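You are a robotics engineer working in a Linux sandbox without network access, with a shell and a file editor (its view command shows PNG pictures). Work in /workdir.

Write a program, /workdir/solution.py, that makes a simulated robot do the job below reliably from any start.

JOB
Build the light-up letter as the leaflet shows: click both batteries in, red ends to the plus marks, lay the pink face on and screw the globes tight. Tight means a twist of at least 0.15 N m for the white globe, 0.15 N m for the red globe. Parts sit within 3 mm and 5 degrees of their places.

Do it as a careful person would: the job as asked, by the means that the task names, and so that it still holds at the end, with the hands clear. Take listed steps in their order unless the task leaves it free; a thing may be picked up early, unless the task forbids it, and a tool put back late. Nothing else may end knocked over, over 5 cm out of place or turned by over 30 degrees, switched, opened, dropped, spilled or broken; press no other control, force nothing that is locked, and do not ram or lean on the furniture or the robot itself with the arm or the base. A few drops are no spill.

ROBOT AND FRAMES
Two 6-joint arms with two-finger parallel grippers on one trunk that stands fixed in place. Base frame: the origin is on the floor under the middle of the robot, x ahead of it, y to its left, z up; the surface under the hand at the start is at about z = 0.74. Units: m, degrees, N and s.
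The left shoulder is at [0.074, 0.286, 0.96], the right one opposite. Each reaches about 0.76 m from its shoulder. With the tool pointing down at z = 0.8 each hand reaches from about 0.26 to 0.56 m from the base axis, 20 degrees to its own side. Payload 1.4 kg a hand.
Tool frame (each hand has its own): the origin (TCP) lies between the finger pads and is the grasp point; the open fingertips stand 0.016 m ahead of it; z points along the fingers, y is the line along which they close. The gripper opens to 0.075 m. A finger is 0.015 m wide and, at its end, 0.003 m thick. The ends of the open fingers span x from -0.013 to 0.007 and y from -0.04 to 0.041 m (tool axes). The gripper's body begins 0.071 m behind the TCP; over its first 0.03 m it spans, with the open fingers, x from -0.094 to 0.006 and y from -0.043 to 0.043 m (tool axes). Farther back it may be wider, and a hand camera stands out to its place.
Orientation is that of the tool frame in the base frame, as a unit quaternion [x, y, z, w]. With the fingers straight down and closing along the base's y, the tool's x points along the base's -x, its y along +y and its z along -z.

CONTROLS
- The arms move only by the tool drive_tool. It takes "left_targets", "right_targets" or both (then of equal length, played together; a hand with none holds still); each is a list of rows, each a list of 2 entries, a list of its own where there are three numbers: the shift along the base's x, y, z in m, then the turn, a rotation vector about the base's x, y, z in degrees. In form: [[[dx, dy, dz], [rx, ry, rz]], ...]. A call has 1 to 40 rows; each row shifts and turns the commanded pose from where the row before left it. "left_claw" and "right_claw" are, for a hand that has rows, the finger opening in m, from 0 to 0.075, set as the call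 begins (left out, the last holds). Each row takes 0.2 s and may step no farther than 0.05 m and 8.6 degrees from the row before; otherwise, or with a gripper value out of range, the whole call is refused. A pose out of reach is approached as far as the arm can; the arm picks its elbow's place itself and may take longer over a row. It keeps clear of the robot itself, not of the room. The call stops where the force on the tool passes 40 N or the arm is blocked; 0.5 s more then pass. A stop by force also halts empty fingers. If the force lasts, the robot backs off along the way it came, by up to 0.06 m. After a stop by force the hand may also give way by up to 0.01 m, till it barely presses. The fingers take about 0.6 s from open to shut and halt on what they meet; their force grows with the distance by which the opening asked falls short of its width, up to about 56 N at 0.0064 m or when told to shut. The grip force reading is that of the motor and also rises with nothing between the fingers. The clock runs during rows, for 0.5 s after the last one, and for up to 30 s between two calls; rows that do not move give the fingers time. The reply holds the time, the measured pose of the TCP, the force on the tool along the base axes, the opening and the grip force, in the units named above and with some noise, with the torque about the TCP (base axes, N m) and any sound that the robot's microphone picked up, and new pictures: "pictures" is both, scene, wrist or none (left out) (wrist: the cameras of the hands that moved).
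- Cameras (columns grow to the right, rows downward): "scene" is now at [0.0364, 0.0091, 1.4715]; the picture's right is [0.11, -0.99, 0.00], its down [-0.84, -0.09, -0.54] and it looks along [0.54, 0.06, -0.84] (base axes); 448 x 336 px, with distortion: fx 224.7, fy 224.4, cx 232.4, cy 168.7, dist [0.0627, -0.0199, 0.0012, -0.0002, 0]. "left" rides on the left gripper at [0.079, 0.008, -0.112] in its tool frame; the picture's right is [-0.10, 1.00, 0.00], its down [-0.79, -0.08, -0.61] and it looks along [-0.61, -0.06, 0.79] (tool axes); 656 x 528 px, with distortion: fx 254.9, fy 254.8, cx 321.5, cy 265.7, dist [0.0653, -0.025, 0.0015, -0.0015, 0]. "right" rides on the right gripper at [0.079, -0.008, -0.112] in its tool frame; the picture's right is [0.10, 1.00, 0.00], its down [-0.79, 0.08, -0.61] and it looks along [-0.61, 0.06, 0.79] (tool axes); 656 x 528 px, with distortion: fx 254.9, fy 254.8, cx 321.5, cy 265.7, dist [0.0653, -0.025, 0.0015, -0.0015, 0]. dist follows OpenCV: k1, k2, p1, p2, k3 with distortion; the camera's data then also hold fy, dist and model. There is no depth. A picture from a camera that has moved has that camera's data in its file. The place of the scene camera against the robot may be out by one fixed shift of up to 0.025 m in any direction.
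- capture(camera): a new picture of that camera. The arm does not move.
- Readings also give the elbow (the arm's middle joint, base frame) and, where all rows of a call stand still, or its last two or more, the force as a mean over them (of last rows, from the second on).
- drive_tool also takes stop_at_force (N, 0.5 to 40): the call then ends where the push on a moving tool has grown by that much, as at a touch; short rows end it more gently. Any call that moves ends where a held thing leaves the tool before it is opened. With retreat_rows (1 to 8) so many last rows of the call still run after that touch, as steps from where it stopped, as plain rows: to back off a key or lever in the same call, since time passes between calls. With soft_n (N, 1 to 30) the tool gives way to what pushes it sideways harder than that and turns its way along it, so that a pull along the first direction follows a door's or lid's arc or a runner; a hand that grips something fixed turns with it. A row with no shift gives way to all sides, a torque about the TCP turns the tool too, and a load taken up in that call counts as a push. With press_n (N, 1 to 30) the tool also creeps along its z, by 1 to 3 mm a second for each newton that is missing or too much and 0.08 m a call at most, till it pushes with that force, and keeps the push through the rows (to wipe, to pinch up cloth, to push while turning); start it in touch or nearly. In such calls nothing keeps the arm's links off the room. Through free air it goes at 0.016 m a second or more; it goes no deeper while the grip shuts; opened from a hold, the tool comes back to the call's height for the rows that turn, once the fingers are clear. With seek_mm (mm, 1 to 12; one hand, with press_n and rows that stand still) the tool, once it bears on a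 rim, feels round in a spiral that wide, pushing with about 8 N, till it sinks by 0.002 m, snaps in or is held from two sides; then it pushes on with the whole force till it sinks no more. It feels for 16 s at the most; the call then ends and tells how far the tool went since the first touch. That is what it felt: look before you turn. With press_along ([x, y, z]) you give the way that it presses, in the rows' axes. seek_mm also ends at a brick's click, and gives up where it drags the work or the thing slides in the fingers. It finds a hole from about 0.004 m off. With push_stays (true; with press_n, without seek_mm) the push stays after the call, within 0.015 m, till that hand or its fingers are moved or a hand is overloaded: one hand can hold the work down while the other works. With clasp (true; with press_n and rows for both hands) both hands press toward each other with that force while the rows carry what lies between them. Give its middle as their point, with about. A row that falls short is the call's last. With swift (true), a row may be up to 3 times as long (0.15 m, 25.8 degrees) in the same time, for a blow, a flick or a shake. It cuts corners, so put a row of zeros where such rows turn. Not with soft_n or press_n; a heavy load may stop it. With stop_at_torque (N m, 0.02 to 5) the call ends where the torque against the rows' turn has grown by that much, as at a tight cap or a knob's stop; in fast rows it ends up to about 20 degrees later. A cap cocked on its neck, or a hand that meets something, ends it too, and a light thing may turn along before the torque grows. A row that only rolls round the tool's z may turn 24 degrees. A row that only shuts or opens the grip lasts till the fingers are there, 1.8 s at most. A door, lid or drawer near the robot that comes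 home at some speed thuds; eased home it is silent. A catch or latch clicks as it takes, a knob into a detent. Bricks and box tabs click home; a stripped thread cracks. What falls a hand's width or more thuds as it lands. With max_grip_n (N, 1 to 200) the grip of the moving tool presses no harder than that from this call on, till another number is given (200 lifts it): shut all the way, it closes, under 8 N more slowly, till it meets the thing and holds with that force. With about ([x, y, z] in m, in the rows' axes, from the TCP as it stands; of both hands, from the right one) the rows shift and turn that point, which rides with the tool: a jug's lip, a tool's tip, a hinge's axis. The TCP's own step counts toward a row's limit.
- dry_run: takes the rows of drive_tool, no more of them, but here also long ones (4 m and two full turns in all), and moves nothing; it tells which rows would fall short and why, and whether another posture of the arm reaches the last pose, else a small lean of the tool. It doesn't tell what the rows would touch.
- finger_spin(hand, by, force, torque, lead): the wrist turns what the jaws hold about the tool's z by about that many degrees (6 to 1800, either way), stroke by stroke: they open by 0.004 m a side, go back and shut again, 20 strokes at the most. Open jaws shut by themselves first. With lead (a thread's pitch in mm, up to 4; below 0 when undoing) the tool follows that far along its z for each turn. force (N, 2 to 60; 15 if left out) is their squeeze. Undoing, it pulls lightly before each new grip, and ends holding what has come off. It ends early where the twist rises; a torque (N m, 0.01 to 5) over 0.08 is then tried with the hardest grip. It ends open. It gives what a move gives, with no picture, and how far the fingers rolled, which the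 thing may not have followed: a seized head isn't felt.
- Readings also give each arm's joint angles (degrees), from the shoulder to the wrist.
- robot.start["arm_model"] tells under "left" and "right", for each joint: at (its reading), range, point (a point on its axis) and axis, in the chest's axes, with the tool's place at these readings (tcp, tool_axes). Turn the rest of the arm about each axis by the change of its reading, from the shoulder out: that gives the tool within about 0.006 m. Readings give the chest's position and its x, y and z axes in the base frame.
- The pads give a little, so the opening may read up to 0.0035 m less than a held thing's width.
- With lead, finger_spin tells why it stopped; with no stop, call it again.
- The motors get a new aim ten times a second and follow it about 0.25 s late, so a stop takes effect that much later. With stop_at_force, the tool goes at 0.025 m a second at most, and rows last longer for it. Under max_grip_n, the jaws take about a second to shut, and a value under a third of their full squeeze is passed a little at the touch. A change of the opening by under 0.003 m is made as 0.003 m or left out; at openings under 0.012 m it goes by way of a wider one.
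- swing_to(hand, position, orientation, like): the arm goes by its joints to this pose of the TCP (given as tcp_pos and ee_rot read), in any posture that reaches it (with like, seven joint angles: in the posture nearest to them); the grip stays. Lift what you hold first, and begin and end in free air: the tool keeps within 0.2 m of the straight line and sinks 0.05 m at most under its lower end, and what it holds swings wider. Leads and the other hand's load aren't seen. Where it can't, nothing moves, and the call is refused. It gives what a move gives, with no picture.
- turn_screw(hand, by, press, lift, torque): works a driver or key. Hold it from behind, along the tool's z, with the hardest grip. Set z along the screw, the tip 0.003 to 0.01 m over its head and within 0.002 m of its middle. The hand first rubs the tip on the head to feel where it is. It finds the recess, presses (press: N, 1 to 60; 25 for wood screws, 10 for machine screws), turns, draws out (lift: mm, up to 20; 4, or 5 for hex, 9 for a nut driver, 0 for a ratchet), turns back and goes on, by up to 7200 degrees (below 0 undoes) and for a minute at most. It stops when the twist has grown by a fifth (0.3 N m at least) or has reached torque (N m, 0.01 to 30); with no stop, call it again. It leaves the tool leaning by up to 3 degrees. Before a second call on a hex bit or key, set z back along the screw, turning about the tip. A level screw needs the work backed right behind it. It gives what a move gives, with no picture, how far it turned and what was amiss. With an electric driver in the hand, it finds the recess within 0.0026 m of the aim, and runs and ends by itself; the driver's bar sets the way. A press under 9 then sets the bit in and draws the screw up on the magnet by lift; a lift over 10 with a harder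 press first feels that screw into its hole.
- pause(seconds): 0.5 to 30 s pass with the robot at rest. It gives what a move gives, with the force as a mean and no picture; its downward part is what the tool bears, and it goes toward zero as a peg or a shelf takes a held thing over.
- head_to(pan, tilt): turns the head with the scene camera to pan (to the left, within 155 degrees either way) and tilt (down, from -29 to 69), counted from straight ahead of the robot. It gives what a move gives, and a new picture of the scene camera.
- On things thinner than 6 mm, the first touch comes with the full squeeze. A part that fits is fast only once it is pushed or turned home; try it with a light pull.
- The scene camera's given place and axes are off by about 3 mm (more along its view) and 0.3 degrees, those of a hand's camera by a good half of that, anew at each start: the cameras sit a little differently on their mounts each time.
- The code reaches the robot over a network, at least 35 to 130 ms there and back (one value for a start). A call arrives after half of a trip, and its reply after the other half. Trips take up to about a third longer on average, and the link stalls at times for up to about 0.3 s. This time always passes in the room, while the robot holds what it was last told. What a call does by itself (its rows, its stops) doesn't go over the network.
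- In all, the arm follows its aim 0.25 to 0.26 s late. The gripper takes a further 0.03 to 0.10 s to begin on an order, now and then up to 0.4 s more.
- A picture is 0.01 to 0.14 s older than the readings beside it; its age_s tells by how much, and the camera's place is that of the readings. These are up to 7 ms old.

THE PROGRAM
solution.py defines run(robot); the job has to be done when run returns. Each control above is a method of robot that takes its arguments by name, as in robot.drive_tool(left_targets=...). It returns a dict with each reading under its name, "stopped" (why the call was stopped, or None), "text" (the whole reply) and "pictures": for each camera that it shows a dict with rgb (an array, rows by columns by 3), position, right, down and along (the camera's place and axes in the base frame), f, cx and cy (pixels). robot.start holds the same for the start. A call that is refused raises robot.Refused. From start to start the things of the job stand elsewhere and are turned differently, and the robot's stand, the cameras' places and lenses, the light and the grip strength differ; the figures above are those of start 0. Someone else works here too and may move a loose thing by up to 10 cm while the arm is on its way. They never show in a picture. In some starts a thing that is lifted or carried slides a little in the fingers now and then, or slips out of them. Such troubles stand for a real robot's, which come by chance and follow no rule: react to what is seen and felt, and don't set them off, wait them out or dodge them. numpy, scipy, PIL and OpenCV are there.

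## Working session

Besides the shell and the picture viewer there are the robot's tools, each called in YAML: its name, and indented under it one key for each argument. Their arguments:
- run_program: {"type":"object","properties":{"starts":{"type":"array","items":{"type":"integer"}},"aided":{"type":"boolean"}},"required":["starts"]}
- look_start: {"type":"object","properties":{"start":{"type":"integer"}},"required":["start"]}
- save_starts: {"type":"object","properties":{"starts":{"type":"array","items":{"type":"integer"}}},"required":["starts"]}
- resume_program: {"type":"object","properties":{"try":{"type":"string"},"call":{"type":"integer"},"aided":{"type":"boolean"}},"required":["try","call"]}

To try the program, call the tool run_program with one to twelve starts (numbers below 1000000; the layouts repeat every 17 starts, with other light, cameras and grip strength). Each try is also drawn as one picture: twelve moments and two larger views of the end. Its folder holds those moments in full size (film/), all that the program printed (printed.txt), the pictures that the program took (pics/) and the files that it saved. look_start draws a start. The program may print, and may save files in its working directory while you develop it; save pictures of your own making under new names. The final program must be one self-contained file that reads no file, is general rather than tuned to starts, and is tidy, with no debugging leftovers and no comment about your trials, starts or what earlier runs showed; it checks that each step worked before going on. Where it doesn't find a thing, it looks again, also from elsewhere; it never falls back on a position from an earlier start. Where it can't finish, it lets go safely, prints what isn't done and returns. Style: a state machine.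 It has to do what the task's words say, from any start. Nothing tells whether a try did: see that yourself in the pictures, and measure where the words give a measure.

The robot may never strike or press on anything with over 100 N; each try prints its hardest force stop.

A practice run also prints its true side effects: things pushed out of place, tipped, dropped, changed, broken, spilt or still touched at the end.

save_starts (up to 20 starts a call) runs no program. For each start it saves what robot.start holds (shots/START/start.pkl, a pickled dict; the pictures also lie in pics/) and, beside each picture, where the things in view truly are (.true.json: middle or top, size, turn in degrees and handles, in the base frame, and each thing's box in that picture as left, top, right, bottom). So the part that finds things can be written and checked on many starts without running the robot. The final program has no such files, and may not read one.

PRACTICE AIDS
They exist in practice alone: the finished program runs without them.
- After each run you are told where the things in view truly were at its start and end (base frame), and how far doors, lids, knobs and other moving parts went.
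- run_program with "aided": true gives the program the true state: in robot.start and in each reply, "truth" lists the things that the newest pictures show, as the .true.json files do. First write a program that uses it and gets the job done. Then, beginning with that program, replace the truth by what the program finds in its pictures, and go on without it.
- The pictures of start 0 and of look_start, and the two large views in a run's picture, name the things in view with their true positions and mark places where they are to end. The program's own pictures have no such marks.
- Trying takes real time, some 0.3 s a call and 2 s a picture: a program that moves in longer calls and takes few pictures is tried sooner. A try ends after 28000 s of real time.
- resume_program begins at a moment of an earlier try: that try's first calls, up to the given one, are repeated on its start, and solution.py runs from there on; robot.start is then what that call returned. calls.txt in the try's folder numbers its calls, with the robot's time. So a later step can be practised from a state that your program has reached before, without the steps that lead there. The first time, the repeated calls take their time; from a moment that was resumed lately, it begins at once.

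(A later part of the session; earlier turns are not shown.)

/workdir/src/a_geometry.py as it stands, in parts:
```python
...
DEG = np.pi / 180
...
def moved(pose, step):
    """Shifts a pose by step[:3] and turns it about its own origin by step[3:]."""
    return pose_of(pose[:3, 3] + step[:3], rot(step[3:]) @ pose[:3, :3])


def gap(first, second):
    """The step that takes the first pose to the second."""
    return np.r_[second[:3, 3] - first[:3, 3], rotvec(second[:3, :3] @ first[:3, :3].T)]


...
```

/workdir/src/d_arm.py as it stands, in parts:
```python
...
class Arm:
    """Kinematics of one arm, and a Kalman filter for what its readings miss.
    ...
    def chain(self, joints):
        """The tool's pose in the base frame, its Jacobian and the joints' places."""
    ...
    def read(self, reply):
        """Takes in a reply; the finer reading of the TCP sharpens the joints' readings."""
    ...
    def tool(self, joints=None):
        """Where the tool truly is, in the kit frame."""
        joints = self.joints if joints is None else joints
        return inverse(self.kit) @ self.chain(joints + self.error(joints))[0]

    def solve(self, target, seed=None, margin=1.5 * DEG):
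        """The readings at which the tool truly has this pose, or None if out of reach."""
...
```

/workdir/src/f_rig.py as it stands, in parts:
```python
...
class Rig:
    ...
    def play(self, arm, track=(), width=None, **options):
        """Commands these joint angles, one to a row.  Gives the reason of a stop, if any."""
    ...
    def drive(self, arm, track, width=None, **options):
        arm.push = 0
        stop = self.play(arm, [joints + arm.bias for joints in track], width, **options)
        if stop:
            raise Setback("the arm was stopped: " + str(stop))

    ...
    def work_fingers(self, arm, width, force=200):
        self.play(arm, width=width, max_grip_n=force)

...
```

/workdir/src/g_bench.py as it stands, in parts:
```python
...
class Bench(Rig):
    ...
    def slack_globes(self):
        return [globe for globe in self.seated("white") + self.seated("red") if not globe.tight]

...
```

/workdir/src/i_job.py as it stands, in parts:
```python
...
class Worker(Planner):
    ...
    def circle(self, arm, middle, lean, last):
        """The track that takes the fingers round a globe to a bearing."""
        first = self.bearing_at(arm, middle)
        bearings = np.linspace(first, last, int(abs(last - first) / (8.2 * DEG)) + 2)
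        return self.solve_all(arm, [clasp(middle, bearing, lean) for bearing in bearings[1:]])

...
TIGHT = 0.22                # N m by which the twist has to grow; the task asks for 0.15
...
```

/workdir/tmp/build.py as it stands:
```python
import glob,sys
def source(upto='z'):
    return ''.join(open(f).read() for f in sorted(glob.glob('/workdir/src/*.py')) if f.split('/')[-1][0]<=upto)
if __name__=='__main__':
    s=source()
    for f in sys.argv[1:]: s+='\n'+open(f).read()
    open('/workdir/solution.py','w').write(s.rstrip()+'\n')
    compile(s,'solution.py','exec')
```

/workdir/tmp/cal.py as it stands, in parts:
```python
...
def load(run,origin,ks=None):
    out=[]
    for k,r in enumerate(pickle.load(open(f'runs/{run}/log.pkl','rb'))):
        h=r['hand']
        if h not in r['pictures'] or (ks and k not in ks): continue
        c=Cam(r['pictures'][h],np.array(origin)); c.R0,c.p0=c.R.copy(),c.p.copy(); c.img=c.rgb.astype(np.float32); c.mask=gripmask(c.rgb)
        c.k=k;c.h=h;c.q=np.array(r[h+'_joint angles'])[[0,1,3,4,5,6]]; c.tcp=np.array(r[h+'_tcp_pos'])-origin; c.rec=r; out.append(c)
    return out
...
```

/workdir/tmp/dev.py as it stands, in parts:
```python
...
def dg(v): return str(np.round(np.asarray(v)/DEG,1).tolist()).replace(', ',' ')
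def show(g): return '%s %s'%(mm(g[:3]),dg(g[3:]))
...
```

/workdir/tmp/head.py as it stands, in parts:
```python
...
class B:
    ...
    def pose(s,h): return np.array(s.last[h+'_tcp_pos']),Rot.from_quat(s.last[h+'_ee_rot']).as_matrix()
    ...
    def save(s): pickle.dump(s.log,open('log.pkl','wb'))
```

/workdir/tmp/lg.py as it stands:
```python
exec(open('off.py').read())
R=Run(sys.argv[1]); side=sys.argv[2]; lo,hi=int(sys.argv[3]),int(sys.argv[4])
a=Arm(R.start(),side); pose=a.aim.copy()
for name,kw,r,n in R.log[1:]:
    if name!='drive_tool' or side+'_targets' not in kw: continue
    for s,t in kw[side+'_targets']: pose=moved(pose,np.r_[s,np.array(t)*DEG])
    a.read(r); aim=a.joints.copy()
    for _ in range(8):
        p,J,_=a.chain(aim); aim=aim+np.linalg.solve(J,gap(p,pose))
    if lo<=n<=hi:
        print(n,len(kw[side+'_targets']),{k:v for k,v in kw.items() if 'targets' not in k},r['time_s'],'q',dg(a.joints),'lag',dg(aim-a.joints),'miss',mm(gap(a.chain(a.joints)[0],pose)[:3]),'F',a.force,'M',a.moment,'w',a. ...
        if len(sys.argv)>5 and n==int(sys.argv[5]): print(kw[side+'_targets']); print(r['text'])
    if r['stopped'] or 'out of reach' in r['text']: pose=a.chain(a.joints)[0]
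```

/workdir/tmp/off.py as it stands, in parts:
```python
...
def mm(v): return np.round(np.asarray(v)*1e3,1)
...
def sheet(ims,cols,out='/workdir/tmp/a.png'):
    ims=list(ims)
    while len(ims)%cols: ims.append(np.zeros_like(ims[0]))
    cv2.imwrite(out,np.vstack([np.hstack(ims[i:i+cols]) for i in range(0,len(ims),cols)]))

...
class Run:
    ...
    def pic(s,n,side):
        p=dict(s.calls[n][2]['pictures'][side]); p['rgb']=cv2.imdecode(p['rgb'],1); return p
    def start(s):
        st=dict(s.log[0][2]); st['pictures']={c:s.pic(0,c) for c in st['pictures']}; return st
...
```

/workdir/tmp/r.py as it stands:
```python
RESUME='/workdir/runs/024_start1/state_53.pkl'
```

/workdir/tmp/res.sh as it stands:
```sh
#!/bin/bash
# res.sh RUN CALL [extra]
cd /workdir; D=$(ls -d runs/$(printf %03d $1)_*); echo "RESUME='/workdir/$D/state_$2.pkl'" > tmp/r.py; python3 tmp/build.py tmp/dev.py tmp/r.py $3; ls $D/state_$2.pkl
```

```bash
cd /workdir/tmp; python3 lg.py 34_134 left 120 140 122; ls ../runs/034_start134/film; sed -n 1,30p ../runs/034_start134/printed.txt
```

```text
120 8 {} 218.2 q [ 23.4  68.   34.2  55.7 114.3  58.3] lag [ 0.1  2.1  0.1  1.5  0.4 -0.1] miss [-10.9   5.2 -23.1] F [-9.2  5.   0. ] M [ 0.01 -0.05 -0.02] w 0.0456 
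121 1 {'max_grip_n': 32, 'left_claw': 0.0} 219.4 q [ 23.4  69.4  34.7  56.  114.   58.4] lag [ 0.1  0.7 -0.4  1.2  0.7 -0.2] miss [-4.5  3.1 -5.4] F [-2.82  1.53  0.26] M [ 0.09 -0.13 -0.02] w 0.0326 
122 16 {'stop_at_torque': 0.22} 223.6 q [ 14.6  71.   28.   56.9  60.3 -62.8] lag [ 0.2  0.6  6.5  1.7  1.4 -0.7] miss [-31.5  10.3 -44.1] F [ 7.1 -2.1  4.2] M [-0.03  0.53  0.08] w 0.0326 
[[[-0.0053, 0.0016, -0.0078], [0.5, 1.21, -4.19]], [[-0.0052, 0.0017, -0.0077], [0.49, 1.21, -4.19]], [[-0.0006, 0.0009, 0.0004], [0.18, -0.29, -8.1]], [[-0.0005, 0.0008, 0.0004], [0.16, -0.29, -8.07]], [[-0.0003, 0.0007, 0.0004], [0.14, -0.29, -8.03]], [[-0.0001, 0.0007, 0.0003], [0.11, -0.29, -8.01]], [[0.0, 0.0006, 0.0003], [0.1, -0.3, -7.98]], [[0.0002, 0.0005, 0.0003], [0.08, -0.3, -7.96]], [[0.0004, 0.0004, 0.0002], [0.07, -0.31, -7.94]], [[0.0005, 0.0003, 0.0001], [0.06, -0.32, -7.92]], [[0.0007, 0.0002, 0.0001], [0.05, -0.34, -7.9]], [[0.0009, 0.0001, 0.0001], [0.06, -0.35, -7.89]], [[0.001, 0.0, 0.0], [0.07, -0.37, -7.89]], [[0.0012, -0.0, -0.0001], [0.08, -0.38, -7.87]], [[0.0013, -0.0002, -0.0001], [0.09, -0.41, -7.87]], [[0.0016, -0.0003, -0.0003], [0.11, -0.42, -7.87]]]
time_s: 223.6
left_tcp_pos: [0.6281, 0.1017, 0.8416]
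left_ee_rot: [0.633, 0.704, -0.146, 0.287]
left_wrist_force: [7.1, -2.1, 4.2]
left_moment: [-0.03, 0.53, 0.08]
left_width: 0.0326
left_gripper_force: 33.0
left_joint angles: [14.6, 71.0, 0.0, 28.0, 56.9, 60.3, -62.8]
left_elbow: [0.3209, 0.2321, 1.046]
right_tcp_pos: [0.3395, -0.3937, 0.973]
right_ee_rot: [-0.008, 0.994, 0.016, 0.112]
right_wrist_force: [0.1, -0.1, 0.1]
right_moment: [-0.01, -0.02, -0.02]
right_width: 0.075
right_gripper_force: 0.0
right_joint angles: [-19.1, 3.3, 0.0, 101.9, 63.3, 84.0, -19.3]
right_elbow: [0.093, -0.311, 1.2242]
left joints allow a turn about the tool's z of: [50.0, 0.0]
chest position: [0.0002, 0.0002, 0.96]
chest axes: [[1.0, 0.0, 0.0], [0.0, 1.0, 0.0], [0.0, 0.0, 1.0]]
head pan, tilt: [18.8, 58.8]
stops so far: 1, the hardest at 40 N
123 1 {'max_grip_n': 200, 'left_claw': 0.046} 224.6 q [ 14.7  70.7  25.6  57.7  60.6 -63.7] lag [0.1 0.9 8.9 0.9 1.1 0.2] miss [-37.7  11.7 -59.8] F [-5.74  1.08  5.24] M [-0.02  0.18  0.08] w 0.0459 
124 15 {} 228.3 q [ 23.2  67.4  35.1  54.8 114.   57.9] lag [ 0.3  2.7 -0.6  2.2  0.6  0.4] miss [-12.4   4.  -25.6] F [ 3.  -2.3  0.7] M [ 0.02 -0.03  0.03] w 0.0456 
125 1 {'max_grip_n': 32, 'left_claw': 0.0} 229.6 q [ 23.4  69.   35.8  55.4 113.8  58.4] lag [ 0.   1.1 -1.2  1.7  0.9 -0.1] miss [-3.5  3.8 -5.4] F [-1.86  0.55 -0.34] M [ 0.08  0.28 -0.01] w 0.0324 
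126 15 {'stop_at_torque': 0.22} 233.6 q [ 14.9  69.1  31.1  56.1  60.5 -62.6] lag [ 0.   1.3  3.   1.3  0.5 -1. ] miss [-18.1   6.  -30.8] F [ 1.7 -1.   0.8] M [-0.03  0.49  0.11] w 0.0324 
127 1 {'max_grip_n': 200, 'left_claw': 0.046} 234.5 q [ 14.8  70.1  29.6  57.5  60.4 -63.1] lag [ 0.1  0.2  4.5 -0.   0.5 -0.5] miss [-16.4   5.3 -27.1] F [-8.06  1.42  1.66] M [-0.08 -0.01  0.03] w 0.0466 
128 15 {} 238.1 q [ 23.3  66.7  36.9  53.9 114.1  58.3] lag [ 0.2  3.4 -2.3  3.   0.6 -0. ] miss [-10.3   4.4 -23.7] F [-8.5  5.1 -0.2] M [-0.01 -0.04 -0.05] w 0.0465 
129 1 {'max_grip_n': 32, 'left_claw': 0.0} 239.4 q [ 23.4  68.5  36.   55.6 113.8  58.4] lag [ 0.1  1.7 -1.3  1.3  0.9 -0.1] miss [-3.   3.2 -9.6] F [-4.15  2.09 -0.05] M [-0.06 -0.02  0.  ] w 0.0324 
130 15 {'stop_at_torque': 0.22} 243.0 q [ 14.8  70.6  27.9  57.9  60.2 -62.6] lag [ 0.1 -0.3  6.3 -0.6  0.8 -1. ] miss [-19.3   6.8 -32.2] F [-6.   0.9  1. ] M [-0.15  0.29  0.1 ] w 0.0324 
131 1 {'max_grip_n': 200, 'left_claw': 0.046} 244.0 q [ 14.7  70.1  26.   57.3  60.3 -63.9] lag [ 0.2  0.3  8.2 -0.   0.7  0.3] miss [-30.1   7.6 -49.7] F [-6.49  1.13  1.98] M [-0.05  0.01  0.04] w 0.0456 
132 15 {} 247.6 q [ 23.4  68.8  33.1  56.1 114.3  58.5] lag [ 0.1  1.3  1.7  0.6  0.4 -0.2] miss [-11.7   5.2 -22.3] F [-9.5  4.1  0.9] M [-0.08 -0.11 -0.1 ] w 0.0456 
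133 1 {'max_grip_n': 32, 'left_claw': 0.0} 248.7 q [ 23.5  69.4  35.   55.7 113.9  58.5] lag [-0.   0.7 -0.2  1.   0.7 -0.2] miss [-4.1  4.2 -6.2] F [-5.61  2.52 -0.16] M [-0.1  -0.03  0.01] w 0.0321 
134 15 {'stop_at_torque': 0.22} 253.1 q [ 14.7  69.5  30.4  56.2  60.  -62.9] lag [ 0.2  0.9  3.9  0.9  0.9 -0.7] miss [-19.6   6.  -32.5] F [ 2.4 -0.3  1.4] M [-0.02  0.5   0.07] w 0.0321 
135 1 {'max_grip_n': 200, 'left_claw': 0.046} 254.0 q [ 14.7  70.2  26.9  57.4  60.2 -63.5] lag [ 0.2  0.2  7.5 -0.2  0.8 -0.1] miss [-26.3   7.4 -43.7] F [-7.28  1.53  2.2 ] M [-0.02  0.01  0.07] w 0.0463 
136 15 {} 257.6 q [ 23.3  68.3  34.3  55.3 114.2  58.2] lag [0.1 1.8 0.7 1.3 0.5 0.1] miss [-11.5   4.8 -22.4] F [-8.7  5.4 -0.4] M [-0.03 -0.02 -0.02] w 0.0462 
137 1 {'max_grip_n': 32, 'left_claw': 0.0} 258.8 q [ 23.4  69.6  34.5  56.2 113.8  58.3] lag [ 0.1  0.5  0.4  0.4  0.8 -0. ] miss [-3.8  3.1 -7. ] F [-4.52  2.13 -0.6 ] M [-0.04  0.04  0.04] w 0.0327 
138 15 {'stop_at_torque': 0.22} 262.3 q [ 14.6  70.1  30.1  56.9  60.7 -62.9] lag [ 0.3  0.3  4.4  0.1  0.2 -0.7] miss [-18.    2.5 -27.5] F [-3.6  0.8  1.8] M [-0.01  0.48  0.08] w 0.0327 
139 1 {'max_grip_n': 200, 'left_claw': 0.046} 263.3 q [ 14.8  70.1  29.9  57.6  60.8 -63.5] lag [ 0.1  0.2  4.6 -0.6  0.1 -0.1] miss [-15.6   3.3 -27. ] F [-6.6   1.44  0.87] M [-0.09  0.    0.03] w 0.0458 
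140 15 {} 266.9 q [ 23.4  68.2  34.8  54.8 114.3  58.1] lag [0.1 2.  0.3 1.6 0.4 0.2] miss [-11.6   5.  -22.5] F [-8.5  4.8 -0.2] M [-0.02 -0.07 -0.08] w 0.0458 
00_0s.png
01_43s.png
02_79s.png
03_103s.png
04_149s.png
05_207s.png
06_293s.png
07_405s.png
08_571s.png
09_671s.png
10_786s.png
11_893s.png
Setback: the fingers have lost the globe
Setback: the arm was stopped: stopped in row 3 (left hand): the force on the tool passed its limit at 40 N (the readings are from after the stop); the commanded pose is now the measured one
Setback: the globe resists before it is down
Done.
calls 410 pictures 64 time 892.6
```

```bash
cd /workdir/tmp; cat > t50.py <<'E'
exec(open('off.py').read())
rows=[]
for s in range(124,136):
    R=Run('34_%d'%s)
    for side in ('left','right'):
        a=Arm(R.start(),side); pose=a.aim.copy(); prev=None
        L=[x for x in R.log[1:] if x[0]=='drive_tool' and side+'_targets' in x[1]]
        for i,(name,kw,r,n) in enumerate(L):
            for sh,t in kw[side+'_targets']: pose=moved(pose,np.r_[sh,np.array(t)*DEG])
            a.read(r); aim=a.joints.copy()
            for _ in range(8):
                p,J,_=a.chain(aim); aim=aim+np.linalg.solve(J,gap(p,pose))
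            kind=None
            if i+2<len(L) and 'stop_at_torque' in L[i+2][1] and len(kw[side+'_targets'])>3: kind=0
            if i+1<len(L) and 'stop_at_torque' in L[i+1][1]: kind=1
            if 'stop_at_torque' in kw and not r['stopped']: kind=2
            if i and 'stop_at_torque' in L[i-1][1] and not L[i-1][2]['stopped']: kind=3
            if kind is not None: rows.append((s,side=='left',n,kind,*(aim/DEG),*((aim-a.joints)/DEG),*(gap(a.chain(a.joints)[0],pose)[:3]*1e3),*a.force))
            if r['stopped'] or 'out of reach' in r['text']: pose=a.chain(a.joints)[0]
np.save('t50.npy',np.array(rows))
E
python3 t50.py; python3 - <<'E'
import numpy as np
np.set_printoptions(precision=1,suppress=True,linewidth=200)
A=np.load('/workdir/tmp/t50.npy')
for kind in range(4):
    print('kind',kind)
    for lo,hi in ((20,30),(30,35),(35,40),(40,45),(45,50),(50,60),(60,80),(80,100),(100,170)):
        B=A[(A[:,3]==kind)&(A[:,6]>=lo)&(A[:,6]<hi)]
        if len(B): print(lo,hi,len(B),'miss mean',B[:,16:19].mean(0),'sd',B[:,16:19].std(0),'zmin',B[:,18].min().round(1),'lag',B[:,10:16].mean(0),'runs',sorted(set(B[:,0].astype(int).tolist())))
E
```

```text
kind 0
20 30 28 miss mean [-1.  -0.6 -1.9] sd [1.6 0.7 1.2] zmin -5.3 lag [ 0.   0.7 -0.9  0.7  0.   0.1] runs [125, 127, 129, 131]
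30 35 35 miss mean [-2.   0.6 -5.2] sd [4.1 1.8 7.6] zmin -25.6 lag [ 0.   0.8 -0.5  0.6  0.1  0. ] runs [124, 125, 129, 133, 134]
35 40 33 miss mean [-1.6  0.1 -3.9] sd [3.9 1.9 7.5] zmin -26.1 lag [ 0.   0.8 -0.8  0.8  0.1  0. ] runs [124, 127, 128, 134]
40 45 12 miss mean [-0.2 -0.4 -1.3] sd [1.2 1.6 1.9] zmin -2.9 lag [ 0.1  0.3 -0.3  0.2  0.2  0.1] runs [126]
45 50 26 miss mean [-0.6  1.1  1.2] sd [1.2 1.3 1.4] zmin -1.0 lag [ 0.  -0.1 -0.1  0.2  0.2  0.3] runs [126, 129, 132]
50 60 46 miss mean [-0.6  1.2  1.6] sd [1.2 0.9 1.6] zmin -3.0 lag [ 0.1 -0.1 -0.1  0.1 -0.2  0. ] runs [124, 125, 127, 128, 131, 132, 133, 134, 135]
60 80 97 miss mean [-0.7  1.   1.8] sd [1.7 1.7 1.9] zmin -4.0 lag [ 0.1 -0.3  0.1 -0.1  0.   0.1] runs [124, 125, 126, 127, 128, 129, 130, 131, 132, 133, 134, 135]
80 100 106 miss mean [0.4 1.6 2.3] sd [1.5 1.5 1. ] zmin -1.3 lag [ 0.1 -0.4  0.1 -0.2 -0.   0.1] runs [124, 125, 126, 127, 128, 129, 130, 131, 133, 134, 135]
100 170 58 miss mean [0.5 1.7 1.4] sd [1.5 1.4 0.7] zmin -0.9 lag [-0.1 -0.2 -0.  -0.  -0.1 -0.1] runs [124, 126, 130, 132, 134, 135]
kind 1
20 30 28 miss mean [-1.5 -0.2 -0.9] sd [1.  0.9 2.1] zmin -3.5 lag [ 0.   0.2 -0.2  0.4 -0.1  0.2] runs [125, 127, 129, 131]
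30 35 36 miss mean [-1.4  0.6 -1.8] sd [1.6 1.4 2.9] zmin -9.6 lag [ 0.   0.4 -0.4  0.6  0.2 -0.1] runs [124, 125, 129, 133, 134]
35 40 33 miss mean [-1.4  0.2 -2.1] sd [1.  1.3 2.2] zmin -8.5 lag [ 0.   0.3 -0.1  0.4  0.1 -0. ] runs [124, 127, 128, 134]
40 45 12 miss mean [-1.5  1.  -1.1] sd [1.1 1.2 1.8] zmin -4.3 lag [-0.   0.2 -0.2  0.5  0.1 -0.1] runs [126]
45 50 26 miss mean [-1.   0.5  0.8] sd [1.  1.  1.5] zmin -2.7 lag [ 0.1 -0.1 -0.   0.2  0.2  0.3] runs [126, 129, 132]
50 60 46 miss mean [-0.4  0.5  1.3] sd [1.  1.  1.6] zmin -3.3 lag [ 0.  -0.1 -0.2  0.2 -0.1  0.1] runs [124, 125, 127, 128, 131, 132, 133, 134, 135]
60 80 97 miss mean [-1.   0.4  1.5] sd [1.8 1.3 1.8] zmin -4.5 lag [ 0.1 -0.2 -0.   0.2  0.   0.2] runs [124, 125, 126, 127, 128, 129, 130, 131, 132, 133, 134, 135]
80 100 106 miss mean [-0.4  0.7  2. ] sd [1.3 1.2 1. ] zmin -0.9 lag [ 0.  -0.2 -0.1  0.2 -0.1  0.1] runs [124, 125, 126, 127, 128, 129, 130, 131, 133, 134, 135]
100 170 85 miss mean [0.2 1.  0.9] sd [0.9 1.3 0.7] zmin -1.2 lag [-0.1 -0.1 -0.1  0.1 -0.  -0.3] runs [124, 126, 130, 132, 134, 135]
kind 2
20 30 26 miss mean [-1.7  1.8 -1.8] sd [3.5 2.  5.3] zmin -17.3 lag [ 0.1 -0.2  0.7 -0.1  0.   0.3] runs [125, 127, 129, 131]
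30 35 33 miss mean [ -6.7   2.5 -10.7] sd [ 8.2  3.  12.6] zmin -44.1 lag [ 0.   0.3  1.3  0.5  0.3 -0.4] runs [124, 125, 129, 133, 134]
35 40 25 miss mean [-2.5  2.  -4.6] sd [4.  2.  7.4] zmin -31.3 lag [-0.   0.6 -0.5  1.1  0.1 -0.5] runs [124, 127, 128, 134]
40 45 9 miss mean [-1.9  3.4 -3.6] sd [2.6 2.  4.5] zmin -15.5 lag [-0.2  0.4 -0.2  0.9  0.2 -1. ] runs [126]
45 50 19 miss mean [-0.7 -2.  -0.6] sd [2.6 1.6 4.4] zmin -11.9 lag [-0.1 -0.4  1.  -0.3 -0.1  0.2] runs [126, 129, 132]
50 60 28 miss mean [ 0.5 -2.3  0.4] sd [2.4 1.7 4. ] zmin -8.9 lag [-0.1 -0.1  0.1  0.3  0.3  0.4] runs [127, 128, 131, 134, 135]
60 80 57 miss mean [ 0.5 -2.8  0.8] sd [2.2 2.4 4.1] zmin -9.4 lag [-0.2 -0.4  0.5  0.1  0.2  0.3] runs [124, 125, 128, 129, 130, 131, 132, 133]
80 100 80 miss mean [-0.3 -1.8  1.5] sd [2.5 1.6 3.3] zmin -7.2 lag [-0.  -0.4  0.3  0.2  0.1  0.1] runs [125, 126, 127, 128, 129, 130, 131, 133, 134, 135]
100 170 72 miss mean [-0.8 -2.8 -2.9] sd [2.1 2.4 5.4] zmin -11.0 lag [-5.2 -0.1  0.5 -0.2  0.3 61.8] runs [124, 126, 130, 132, 134, 135]
kind 3
20 30 26 miss mean [-2.   2.  -1.8] sd [2.8 1.5 3.8] zmin -15.2 lag [ 0.2 -0.2  0.6 -0.  -0.   0.3] runs [125, 127, 129, 131]
30 35 33 miss mean [-5.1  2.  -9.2] sd [ 9.8  2.8 16.3] zmin -59.8 lag [-0.  -0.   1.7 -0.2  0.2 -0.2] runs [124, 125, 129, 133, 134]
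35 40 25 miss mean [-1.6  2.  -3.2] sd [2.5 1.  4.7] zmin -20.1 lag [-0.   0.3 -0.1  0.6  0.  -0.3] runs [124, 127, 128, 134]
40 45 9 miss mean [-0.7  2.9 -2.1] sd [1.  1.7 2.5] zmin -7.1 lag [-0.2  0.4 -0.4  0.8  0.2 -0.7] runs [126]
45 50 19 miss mean [-0.4 -1.7  0. ] sd [2.  0.9 2.3] zmin -5.5 lag [-0.1 -0.5  1.  -0.3 -0.1  0.2] runs [126, 129, 132]
50 60 28 miss mean [ 0.8 -1.8  0.9] sd [1.9 1.5 3.6] zmin -7.7 lag [-0.1 -0.1 -0.1  0.4  0.2  0.4] runs [127, 128, 131, 134, 135]
60 80 57 miss mean [ 0.6 -2.2  1.1] sd [1.9 2.3 3.5] zmin -9.6 lag [-0.2 -0.4  0.4 -0.   0.2  0.3] runs [124, 125, 128, 129, 130, 131, 132, 133]
80 100 80 miss mean [ 0.1 -1.4  1.8] sd [2.1 1.6 2.7] zmin -5.2 lag [-0.  -0.4  0.1  0.2  0.1  0.2] runs [125, 126, 127, 128, 129, 130, 131, 133, 134, 135]
100 170 72 miss mean [ 0.1 -0.6  0.5] sd [1.8 1.1 2. ] zmin -6.0 lag [-0.  -0.3  0.2 -0.1  0.  -0.1] runs [124, 126, 130, 132, 134, 135]
```

View /workdir/runs/034_start134/film/06_293s.png

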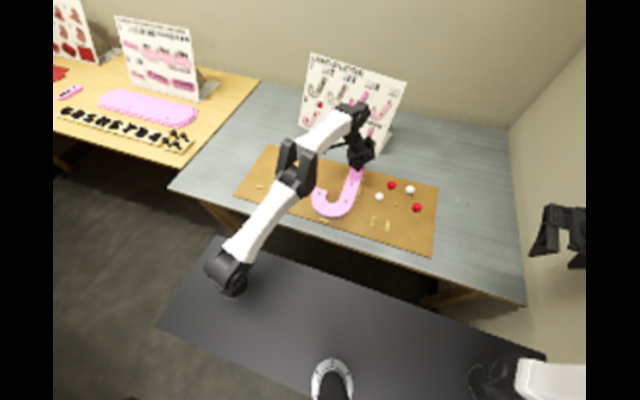

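```bash
cd /workdir/tmp; python3 - <<'E'
import numpy as np
np.set_printoptions(precision=1,suppress=True,linewidth=220)
A=np.load('/workdir/tmp/t50.npy')
B=A[(A[:,18]<-13)&(A[:,0]!=134)]
print(B[:,:19])
B=A[(A[:,0]==134)&(A[:,3]==0)]
print(B[:,:22])
E
```

```text
[[124.    1.   99.    2.   22.   70.5  38.3  57.2  48.2 -62.5  -0.1   1.4   0.3   1.5   1.   -1.1  -6.6   7.3 -16.9]
 [125.    1.   98.    2.   25.1  73.9  29.7  62.2  58.7 -60.3  -0.2   0.9   1.4   0.8   0.8  -0.6  -7.8   8.3 -17.3]
 [125.    1.   99.    3.   25.1  73.9  29.7  62.2  58.7 -60.3  -0.1   1.1   0.7   1.2   0.2  -0.7  -8.5   5.7 -15.2]
 [125.    0.  278.    2.   37.   72.1  30.3  81.3 107.3  92.4  -0.3   0.3   2.5  -1.4  -0.3  -0.   -2.7  -4.2 -13.1]
 [126.    1.  103.    2.   10.9  70.2  40.7  52.8  49.9 -61.1  -0.3   1.    0.6   1.7   1.   -1.4  -9.    7.4 -15.5]
 [127.    1.   98.    2.   21.7  72.6  36.8  43.   56.  -45.6  -0.    1.3  -0.1   2.8   0.8  -0.7 -10.7   7.4 -17.6]
 [128.    0.   96.    2.   32.6  69.6  35.9  63.3 116.7  65.5   0.2   0.8   1.5   0.4  -0.6   0.5  -9.6  -2.  -15.1]
 [133.    1.  104.    2.   16.8  74.3  31.8  54.2  51.7 -61.1  -0.1   1.5   0.1   3.    0.8  -1.  -12.8   7.8 -19.4]
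 [133.    1.  105.    3.   16.8  74.3  31.8  54.2  51.7 -61.1  -0.1   1.3  -0.4   1.2   0.8  -0.4  -4.6   4.8 -13.1]]
[[134.    1.  120.    0.   23.5  70.1  34.3  57.2 114.7  58.2   0.1   2.1   0.1   1.5   0.4  -0.1 -10.9   5.2 -23.1  -9.2   5.    0. ]
 [134.    1.  124.    0.   23.5  70.1  34.5  57.1 114.7  58.3   0.3   2.7  -0.6   2.2   0.6   0.4 -12.4   4.  -25.6   3.   -2.3   0.7]
 [134.    1.  128.    0.   23.5  70.1  34.7  56.9 114.7  58.3   0.2   3.4  -2.3   3.    0.6  -0.  -10.3   4.4 -23.7  -8.5   5.1  -0.2]
 [134.    1.  132.    0.   23.5  70.1  34.8  56.8 114.7  58.3   0.1   1.3   1.7   0.6   0.4  -0.2 -11.7   5.2 -22.3  -9.5   4.1   0.9]
 [134.    1.  136.    0.   23.5  70.1  35.   56.6 114.7  58.3   0.1   1.8   0.7   1.3   0.5   0.1 -11.5   4.8 -22.4  -8.7   5.4  -0.4]
 [134.    1.  140.    0.   23.5  70.1  35.1  56.5 114.7  58.3   0.1   2.    0.3   1.6   0.4   0.2 -11.6   5.  -22.5  -8.5   4.8  -0.2]
 [134.    1.  144.    0.   23.5  70.2  35.2  56.3 114.7  58.3   0.3   2.4   0.2   1.9   0.5   0.1 -13.8   4.5 -26.1   2.   -1.7  -0.2]
 [134.    1.  148.    0.   23.5  70.2  35.4  56.2 114.7  58.3   0.2   2.5  -0.5   2.1   0.6   0.1 -12.    4.5 -23.5  -9.1   4.1   0.5]
 [134.    1.  152.    0.   23.5  70.2  35.5  56.  114.7  58.3   0.1   2.4  -0.3   1.5   0.5  -0.1  -9.8   4.8 -23.1  -8.9   4.2  -0.5]
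 [134.    1.  156.    0.   19.2  55.1  66.7  24.   87.9  -2.4   0.   -0.3   1.1  -0.8  -0.3   0.8  -2.4  -0.9  -2.2  -7.1   3.3   0.3]
 [134.    1.  192.    0.   20.4  39.5  89.6  46.9  87.4  81.6  -0.1  -0.1  -0.7   0.1   0.4  -0.2   4.    0.4   2.9   5.6  -1.9  -0.5]
 [134.    1.  196.    0.   20.4  39.6  89.7  46.7  87.5  81.5  -0.2  -0.2  -0.1  -0.3   0.2  -0.4   2.9   1.    1.6   7.1  -2.2  -1.1]
 [134.    1.  200.    0.   20.4  39.7  89.8  46.5  87.5  81.5   0.   -0.3  -0.3   0.1   0.5  -0.1   2.7   0.3   3.1   4.6  -0.9  -0.7]
 [134.    1.  204.    0.   20.4  39.8  89.8  46.3  87.5  81.5  -0.1  -0.2  -0.4  -0.    0.2  -0.3   3.2   0.    2.7   3.5  -1.5  -0.8]
 [134.    1.  208.    0.   20.4  39.9  89.9  46.1  87.4  81.5  -0.1  -0.1  -0.7   0.2   0.2  -0.2   3.7  -0.1   3.    2.7  -1.8   0.3]
 [134.    1.  212.    0.   20.4  40.   90.   45.9  87.4  81.5   0.1  -0.3  -0.3  -0.1   0.5  -0.3   3.1  -0.2   2.7   2.8  -1.5  -0.7]
 [134.    1.  216.    0.   24.2  48.2  75.5  52.2  87.5  19.7  -0.2  -0.7   0.6  -0.4  -0.2  -0.    0.3   0.5   2.7   4.3  -3.5  -1.5]
 [134.    1.  243.    0.    5.3  32.5 101.2  42.3  87.5  80.6  -0.1  -0.1  -0.3  -0.1   0.2  -0.    3.1   1.    2.    4.3  -1.   -0.5]
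 [134.    1.  247.    0.    5.3  32.6 101.3  42.1  87.5  80.6  -0.1  -0.2  -0.2  -0.1   0.1  -0.2   2.2   0.8   2.    3.6  -0.1  -0.5]
 [134.    1.  251.    0.    5.3  32.7 101.4  41.9  87.5  80.6  -0.2  -0.2  -0.1  -0.2   0.   -0.1   2.5   1.4   1.8   1.9   0.   -0.8]
 [134.    1.  255.    0.    5.3  32.8 101.5  41.7  87.5  80.6  -0.1   0.   -0.5   0.1   0.    0.2   2.9   0.4   1.8   3.5  -0.6   0.6]
 [134.    1.  259.    0.    5.3  32.9 101.6  41.5  87.5  80.6  -0.1  -0.4   0.   -0.2   0.1  -0.2   1.8   1.3   2.2   3.7  -1.   -0.3]
 [134.    1.  263.    0.    5.3  33.1 101.7  41.3  87.5  80.6  -0.3  -0.1  -0.1  -0.2   0.1  -0.    2.6   2.    1.4   2.2   0.3   1.3]
 [134.    1.  267.    0.    9.7  40.5  89.1  46.4  87.5  17.2  -0.3  -0.6   1.   -0.7  -0.2  -0.4  -1.4   1.9   0.1   0.2   0.3   0.7]
 [134.    1.  298.    0.   20.6  55.4  59.4  61.2  97.4  85.2  -0.1  -0.1  -0.1   0.2  -0.1  -0.4  -0.    1.    1.2  -2.2   1.1   0.3]
 [134.    1.  302.    0.   20.6  55.4  59.5  60.9  97.4  85.2  -0.1  -0.1  -0.3   0.3  -0.1  -0.6   0.5   0.8   2.5  -5.2   2.4  -0.2]
 [134.    1.  306.    0.   20.6  55.5  59.6  60.7  97.4  85.2  -0.   -0.2   0.2  -0.2  -0.1  -0.5  -0.1   0.3   0.6  -3.2   2.   -1. ]
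 [134.    1.  310.    0.   20.6  55.5  59.7  60.5  97.4  85.2  -0.2  -0.1   0.1   0.   -0.1  -0.5  -0.3   1.6  -0.1   5.4  -2.2  -0.9]
 [134.    1.  314.    0.   20.6  55.6  59.9  60.4  97.4  85.2  -0.    0.   -0.4   0.3   0.   -0.4   0.4   0.    1.4  -1.8   0.5  -0.9]
 [134.    1.  318.    0.   20.6  55.7  60.   60.2  97.4  85.2  -0.1  -0.   -0.    0.1  -0.3  -0.6  -0.2   0.5   0.3   3.   -1.4  -0.2]
 [134.    1.  322.    0.   22.6  56.1  59.5  50.6  85.4 -14.7  -0.1  -0.1  -0.2   0.1   0.1  -0.2   1.6   1.    1.7   5.2  -1.4   0.2]
 [134.    1.  356.    0.   15.9  26.5 110.7  39.2  87.7  79.4  -0.2   0.   -0.1  -0.2  -0.2  -0.4   1.5   0.4   0.3   3.5  -1.2  -1.1]
 [134.    1.  360.    0.   15.9  26.7 110.8  38.9  87.6  79.5  -0.1  -0.1  -0.1  -0.2  -0.1  -0.4   1.4   0.4   0.7   5.7  -1.9  -1.7]
 [134.    1.  364.    0.   15.9  26.8 110.9  38.7  87.6  79.5  -0.3   0.1  -0.2  -0.2  -0.2  -0.2   2.1   0.7   0.2   3.5  -1.6   0.9]
 [134.    1.  368.    0.   15.9  26.9 111.   38.5  87.6  79.5  -0.4  -0.1  -0.1  -0.3  -0.2  -0.3   2.3   1.5   0.7   3.3  -1.   -2.1]
 [134.    1.  372.    0.   15.9  27.1 111.1  38.3  87.6  79.5  -0.2   0.1  -0.3  -0.2  -0.1  -0.1   2.8   0.4   0.7  -3.2   1.   -0.4]
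 [134.    1.  376.    0.   15.9  27.2 111.2  38.1  87.6  79.5  -0.5   0.   -0.2  -0.1  -0.3  -0.5   2.5   1.5   1.   -3.1   2.3   0. ]
 [134.    1.  380.    0.   21.7  34.5  99.4  42.5  87.6   8.7  -0.5   0.    0.2   0.   -0.5  -0.5  -0.4   2.7  -0.6   1.2  -0.1   0.3]
 [134.    1.  399.    0.   21.3  26.2 111.6  38.6  97.8  85.3   0.1  -0.1  -0.1   0.4  -0.6  -0.1  -2.1  -1.6   0.7  -1.1   1.3  -0.3]]
```

```bash
cd /workdir/tmp; python3 - <<'E'
exec(open('off.py').read())
for s in range(17):
    T=json.load(open(glob.glob('/workdir/shots/%d/pics/*scene*.true.json'%s)[0]))
    T=T if type(T) is list else T.get('things',T)
    if s==15: 
        for t in T: print(t)
    sh=[t for t in T if 'shell' in t['name']][0]; o=np.array(sh['centre'])-[.0515,0,.024]
    print(s,[(t['name'],mm(np.array(t['centre'])-o).tolist(),t['size']) for t in T if 'leaf' in t['name']])
R=Run('34_134')
ims=[cv2.cvtColor(R.pic(n,'left')['rgb'],cv2.COLOR_RGB2BGR) for n in (100,111,117,158) if R.calls[n][2]['pictures']]
sheet(ims,2)
E
```

```text
0 []
1 []
2 []
3 []
4 []
5 [('marquee letter leaflet', [343.5, -130.0, 124.0], [0.42, 0.193, 0.265])]
6 []
7 []
8 []
9 []
10 []
11 [('marquee letter leaflet', [384.5, 70.0, 124.0], [0.42, 0.193, 0.265])]
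12 []
13 []
14 []
{'name': 'marquee letter face', 'centre': [0.496, 0.415, 0.763], 'size': [0.262, 0.158, 0.009], 'yaw': 0.0, 'tilt': 0, 'foot_top_z': [0.759, 0.768], 'box': [170, 123, 220, 164]}
{'name': 'battery', 'centre': [0.412, -0.005, 0.76], 'size': [0.05, 0.014, 0.014], 'yaw': 0.0, 'tilt': 0, 'foot_top_z': [0.753, 0.767], 'box': [273, 181, 278, 193]}
{'name': 'battery', 'centre': [0.412, -0.06, 0.76], 'size': [0.05, 0.014, 0.014], 'yaw': 0.0, 'tilt': 0, 'foot_top_z': [0.753, 0.767], 'box': [286, 188, 292, 198]}
{'name': 'white globe', 'centre': [0.512, -0.005, 0.768], 'size': [0.034, 0.033, 0.037], 'yaw': -90.0, 'tilt': 0, 'foot_top_z': [0.749, 0.786], 'box': [278, 162, 284, 170]}
{'name': 'red globe', 'centre': [0.512, -0.145, 0.768], 'size': [0.034, 0.033, 0.037], 'yaw': -90.0, 'tilt': 0, 'foot_top_z': [0.749, 0.786]}
{'name': 'white globe', 'centre': [0.512, -0.075, 0.768], 'size': [0.034, 0.033, 0.037], 'yaw': -90.0, 'tilt': 0, 'foot_top_z': [0.749, 0.786]}
{'name': 'red globe', 'centre': [0.582, -0.04, 0.768], 'size': [0.034, 0.033, 0.037], 'yaw': -90.0, 'tilt': 0, 'foot_top_z': [0.749, 0.786], 'box': [290, 152, 299, 158]}
{'name': 'white globe', 'centre': [0.582, -0.11, 0.768], 'size': [0.034, 0.033, 0.037], 'yaw': -90.0, 'tilt': 0, 'foot_top_z': [0.749, 0.786]}
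{'name': 'marquee letter shell', 'centre': [0.496, 0.16, 0.773], 'size': [0.262, 0.158, 0.049], 'yaw': 0.0, 'tilt': 0, 'foot_top_z': [0.749, 0.798], 'box': [223, 138, 271, 185]}
{'name': 'marquee letter work board', 'centre': [0.497, 0.16, 0.75], 'size': [0.76, 0.3, 0.02], 'yaw': -90.0, 'tilt': 0, 'foot_top_z': [0.74, 0.76], 'box': [158, 117, 337, 224]}
15 []
16 [('marquee letter leaflet', [355.5, 71.0, 124.0], [0.42, 0.193, 0.265])]
```

View /workdir/tmp/a.png

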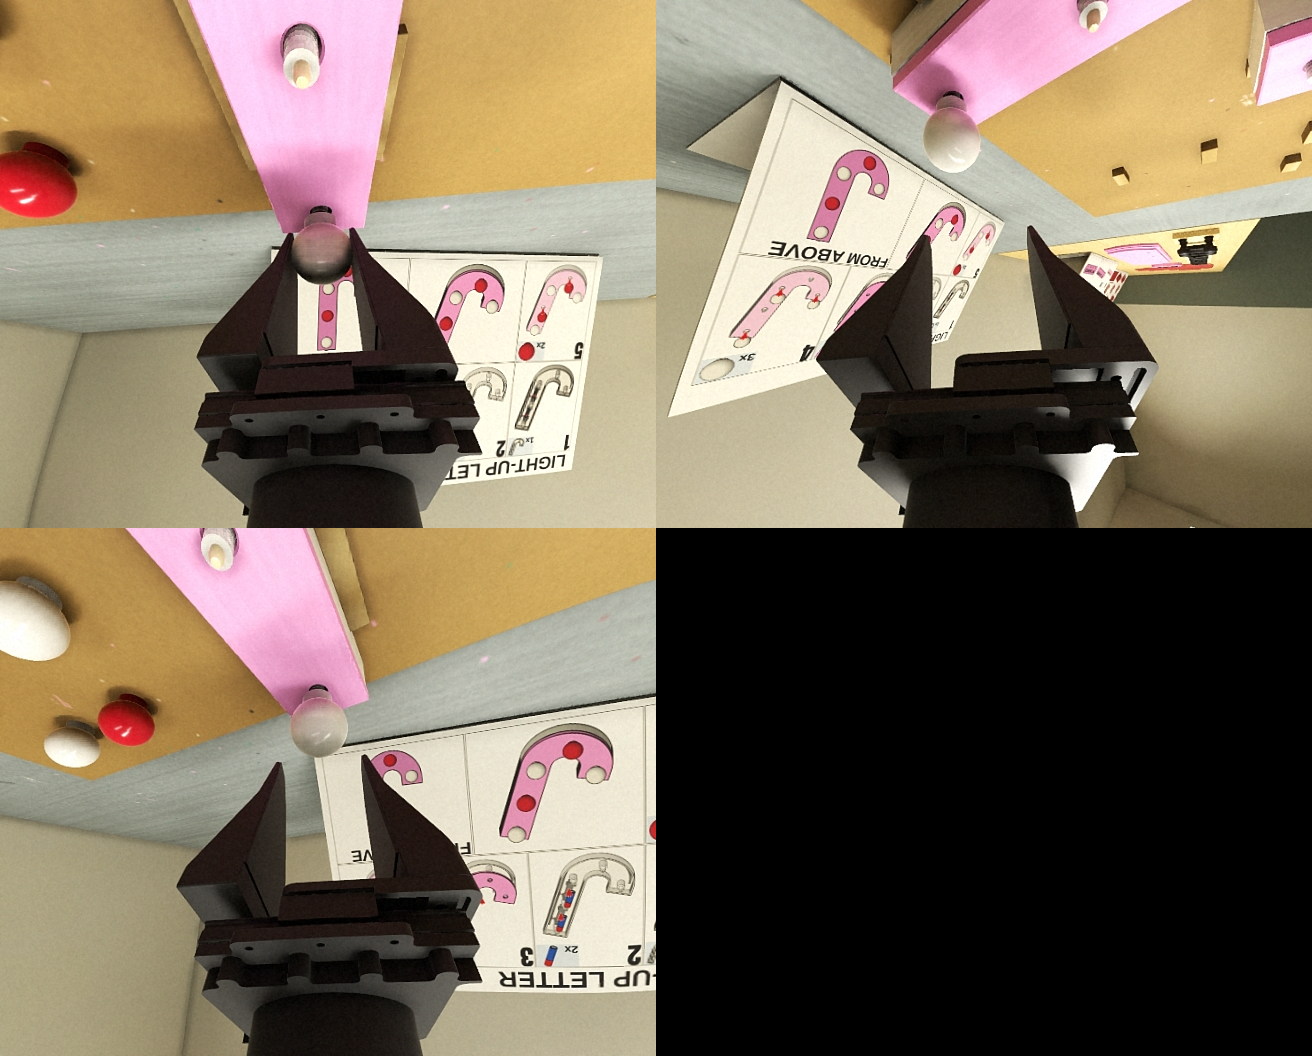

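```bash
cd /workdir/tmp; python3 - <<'E'
exec(open('off.py').read())
seen={}
for d in sorted(glob.glob('/workdir/runs/03[0-4]_*')):
    try: log=pickle.load(open(d+'/log.pkl','rb'))
    except Exception: continue
    s=int(d.split('start')[1])
    if s%17 in seen: continue
    sh=None
    for _,_,r,_ in log:
        for t in r.get('truth') or []:
            if 'shell' in t['name'] and sh is None: sh=np.array(t['centre'])-[.0515,0,.024]
            if 'leaflet' in t['name'] and sh is not None: seen[s%17]=(mm(np.array(t['centre'])-sh).tolist(),t['size'],t['yaw'],t['tilt'],t['foot_top_z'])
for k in sorted(seen): print(k,seen[k])
E
```

```text
0 ([335.5, 110.0, 124.0], [0.42, 0.193, 0.265], -93.0, 0, [0.74, 1.005])
1 ([395.5, -101.0, 124.0], [0.42, 0.193, 0.265], -78.0, 0, [0.74, 1.005])
2 ([345.5, -103.0, 124.0], [0.42, 0.193, 0.265], -98.0, 0, [0.74, 1.005])
3 ([371.5, 39.0, 124.0], [0.42, 0.193, 0.265], -84.0, 0, [0.74, 1.005])
4 ([423.5, -4.0, 124.0], [0.42, 0.193, 0.265], -110.0, 0, [0.74, 1.005])
5 ([343.5, -130.0, 124.0], [0.42, 0.193, 0.265], -88.0, 0, [0.74, 1.005])
6 ([391.5, -91.0, 124.0], [0.42, 0.193, 0.265], -100.0, 0, [0.74, 1.005])
7 ([390.5, -42.0, 124.0], [0.42, 0.193, 0.265], -85.0, 0, [0.74, 1.005])
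8 ([355.5, 96.0, 124.0], [0.42, 0.193, 0.265], -82.0, 0, [0.74, 1.005])
9 ([344.5, -34.0, 124.0], [0.42, 0.193, 0.265], -97.0, 0, [0.74, 1.005])
10 ([375.5, 2.0, 124.0], [0.42, 0.193, 0.265], -93.0, 0, [0.74, 1.005])
11 ([384.5, 70.0, 124.0], [0.42, 0.193, 0.265], -80.0, 0, [0.74, 1.005])
12 ([427.5, -13.0, 124.0], [0.42, 0.193, 0.265], -87.0, 0, [0.74, 1.005])
13 ([423.5, -5.0, 124.0], [0.42, 0.193, 0.265], -71.0, 0, [0.74, 1.005])
14 ([337.5, 48.0, 124.0], [0.42, 0.193, 0.265], -91.0, 0, [0.74, 1.005])
15 ([413.5, 77.0, 124.0], [0.42, 0.193, 0.265], -102.0, 0, [0.74, 1.005])
16 ([355.5, 71.0, 124.0], [0.42, 0.193, 0.265], -92.0, 0, [0.74, 1.005])
```

```bash
cd /workdir; ls runs/034_start134/state_1[0-2]*; cat > tmp/x1.py <<'E'
def main(b):
    def snap(tag):
        b.play(arm,pictures='both'); r=b.reply
        for c,p in r['pictures'].items(): cv2.imwrite('x_%s_%s.png'%(tag,c),np.asarray(p['rgb'])[...,::-1])
        print(tag,'tcp',mm(arm.tool()[:3,3]),'miss',show(gap(arm.chain(arm.joints)[0],arm.aim)),'q',dg(arm.joints),'F',arm.force,'M',arm.moment,'w',arm.width)
        for t in r.get('truth',[]):
            if 'shell' in t['name'] or 'board' in t['name'] or (t['centre'][2]>.79 and 'globe' in t['name']): print('    ',t['name'],t['centre'],t['yaw'],t['tilt'])
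    globe,(arm,lean,low,high)=b.slack_globes()[0],b.turning
    middle=globe.pose[:3,3]; print(dg(np.array([lean,low,high])))
    snap('0')
    b.drive(arm,b.circle(arm,middle,lean,high)); snap('1')
    b.work_fingers(arm,0,32); snap('2')
    T=[j+arm.bias for j in b.circle(arm,middle,lean,low)]
    for k in range(3):
        b.play(arm,T[k*5:k*5+5+(k==2)*9],stop_at_torque=TIGHT); snap('3%d'%k)
    b.work_fingers(arm,.046); snap('4')
    snap('5')
E
tmp/res.sh 34 119 tmp/x1.py 2>&1 | tail -1; echo "RESUME='/workdir/runs/034_start134/state_119.pkl'" > tmp/r.py; python3 tmp/build.py tmp/dev.py tmp/r.py tmp/x1.py; cat tmp/build.py; sed -n 115,121p runs/034_start134/calls.txt
```

```text
runs/034_start134/state_103.pkl
runs/034_start134/state_105.pkl
runs/034_start134/state_107.pkl
runs/034_start134/state_111.pkl
runs/034_start134/state_119.pkl
views.pkl
import glob,sys
def source(upto='z'):
    return ''.join(open(f).read() for f in sorted(glob.glob('/workdir/src/*.py')) if f.split('/')[-1][0]<=upto)
if __name__=='__main__':
    s=source()
    for f in sys.argv[1:]: s+='\n'+open(f).read()
    open('/workdir/solution.py','w').write(s.rstrip()+'\n')
    compile(s,'solution.py','exec')
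115 209.5 s drive_tool
116 211.9 s drive_tool
117 212.6 s drive_tool
118 215.3 s drive_tool
119 216.0 s drive_tool
120 218.2 s drive_tool
121 219.4 s drive_tool
```

resume_program:
  try: "034_start134"
  call: 119
  aided: true

```text
start 134: the program ran to its end; ended at 233 s after 14 calls; force stops 1, the hardest at 40 N; side effects: marquee globe3 is still touched; picture: runs/035_start134/film.png
truly, at the start (base frame, m): marquee letter face middle [0.496, 0.415, 0.763], turned 0.0 degrees; battery middle [0.412, -0.005, 0.76], turned 0.0 degrees; battery middle [0.412, -0.06, 0.76], turned 0.0 degrees; white globe middle [0.512, -0.005, 0.768], turned -90.0 degrees; red globe middle [0.512, -0.145, 0.768], turned -90.0 degrees; white globe middle [0.512, -0.075, 0.768], turned -90.0 degrees; red globe middle [0.582, -0.04, 0.768], turned -90.0 degrees; white globe middle [0.582, -0.11, 0.768], turned -90.0 degrees; marquee letter shell middle [0.496, 0.16, 0.773], turned 0.0 degrees; marquee letter work board middle [0.497, 0.16, 0.75], turned -90.0 degrees
truly, at the end (base frame, m): marquee letter face middle [0.495, 0.16, 0.779], turned 0.0 degrees; white globe middle [0.512, -0.005, 0.768], turned -90.0 degrees; red globe middle [0.512, -0.145, 0.768], turned -90.0 degrees; white globe middle [0.604, 0.107, 0.808], turned 115.0 degrees; red globe middle [0.582, -0.04, 0.768], turned -90.0 degrees; white globe middle [0.582, -0.11, 0.768], turned -90.0 degrees; marquee letter work board middle [0.497, 0.16, 0.75], turned -90.0 degrees; marquee letter shell middle [0.495, 0.16, 0.773], turned 0.0 degrees; marquee letter leaflet middle [0.858, 0.237, 0.873], turned -102.0 degrees
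.0 -79.4 40.6]
0 tcp [157.8 -52.2 64.8] miss [-0.0 0.8 -11.1] [0.6 -0.3 0.2] q [19.0 54.2 65.0 26.5 87.3 -2.6] F [ 0.38 -0.12  0.09] M [-0.02  0.01  0.  ] w 0.0456
     white globe [0.604, 0.109, 0.808] -127.0 0
     marquee letter work board [0.497, 0.16, 0.75] -90.0 0
     marquee letter shell [0.496, 0.161, 0.773] 0.0 0
1 tcp [160.0 -54.4 66.8] miss [-1.3 0.8 -10.5] [0.9 1.0 -0.0] q [23.4 67.9 36.6 56.0 114.2 58.3] F [-8.96  4.12 -1.11] M [-0.04 -0.12  0.03] w 0.0456
     white globe [0.604, 0.109, 0.808] -127.0 0
     marquee letter work board [0.497, 0.16, 0.75] -90.0 0
     marquee letter shell [0.496, 0.161, 0.773] 0.0 0
2 tcp [165.3 -57.1 73.3] miss [-6.5 3.4 -17.3] [1.1 2.0 -0.1] q [23.5 69.1 32.9 57.5 114.5 58.4] F [-3.74  2.29  0.05] M [-0.01 -0.03  0.01] w 0.0326
     white globe [0.604, 0.109, 0.808] -127.0 0
     marquee letter shell [0.495, 0.161, 0.773] 0.0 0
     marquee letter work board [0.497, 0.16, 0.75] -90.0 0
30 tcp [159.5 -53.9 71.0] miss [-2.3 1.6 -14.2] [0.6 -0.5 -0.1] q [20.8 55.9 59.9 32.0 97.8 16.8] F [ 6.74 -2.73  3.57] M [-0.13  0.29  0.02] w 0.0326
     white globe [0.606, 0.106, 0.808] -167.0 1
     marquee letter shell [0.497, 0.159, 0.775] 0.0 1
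     marquee letter work board [0.497, 0.16, 0.75] -90.0 0
31 tcp [159.7 -54.1 72.0] miss [-2.0 2.6 -15.8] [1.7 0.1 -0.5] q [17.2 54.9 62.0 29.8 75.9 -20.6] F [ 0.91 -0.24  1.33] M [-0.14  0.15 -0.01] w 0.0326
     white globe [0.606, 0.106, 0.808] 154.0 1
     marquee letter shell [0.497, 0.159, 0.774] 0.0 1
     marquee letter work board [0.497, 0.16, 0.75] -90.0 0
32 tcp [185.2 -61.1 100.2] miss [-24.7 9.2 -46.8] [3.7 6.4 -0.5] q [14.7 69.5 27.4 57.3 59.3 -62.5] F [-7.45  1.86  2.83] M [-0.1   0.69  0.05] w 0.0326
     white globe [0.604, 0.107, 0.808] 114.0 0
     marquee letter shell [0.495, 0.16, 0.774] 0.0 0
     marquee letter work board [0.497, 0.16, 0.75] -90.0 0
4 tcp [162.8 -52.7 58.4] miss [-3.0 1.2 -2.5] [0.9 -0.2 -0.3] q [14.7 72.1 30.1 59.4 60.1 -63.2] F [-5.63  0.76 -1.96] M [-0.07 -0.04 -0.03] w 0.0456
     white globe [0.604, 0.107, 0.808] 115.0 0
     marquee letter work board [0.497, 0.16, 0.75] -90.0 0
     marquee letter shell [0.495, 0.16, 0.773] 0.0 0
5 tcp [162.9 -52.6 58.5] miss [-3.1 1.1 -2.6] [0.9 -0.2 -0.3] q [14.7 72.1 30.1 59.4 60.1 -63.2] F [-5.35  1.   -2.01] M [-0.08 -0.04  0.  ] w 0.0456
     white globe [0.604, 0.107, 0.808] 115.0 0
     marquee letter work board [0.497, 0.16, 0.75] -90.0 0
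     marquee letter shell [0.495, 0.16, 0.773] 0.0 0
```

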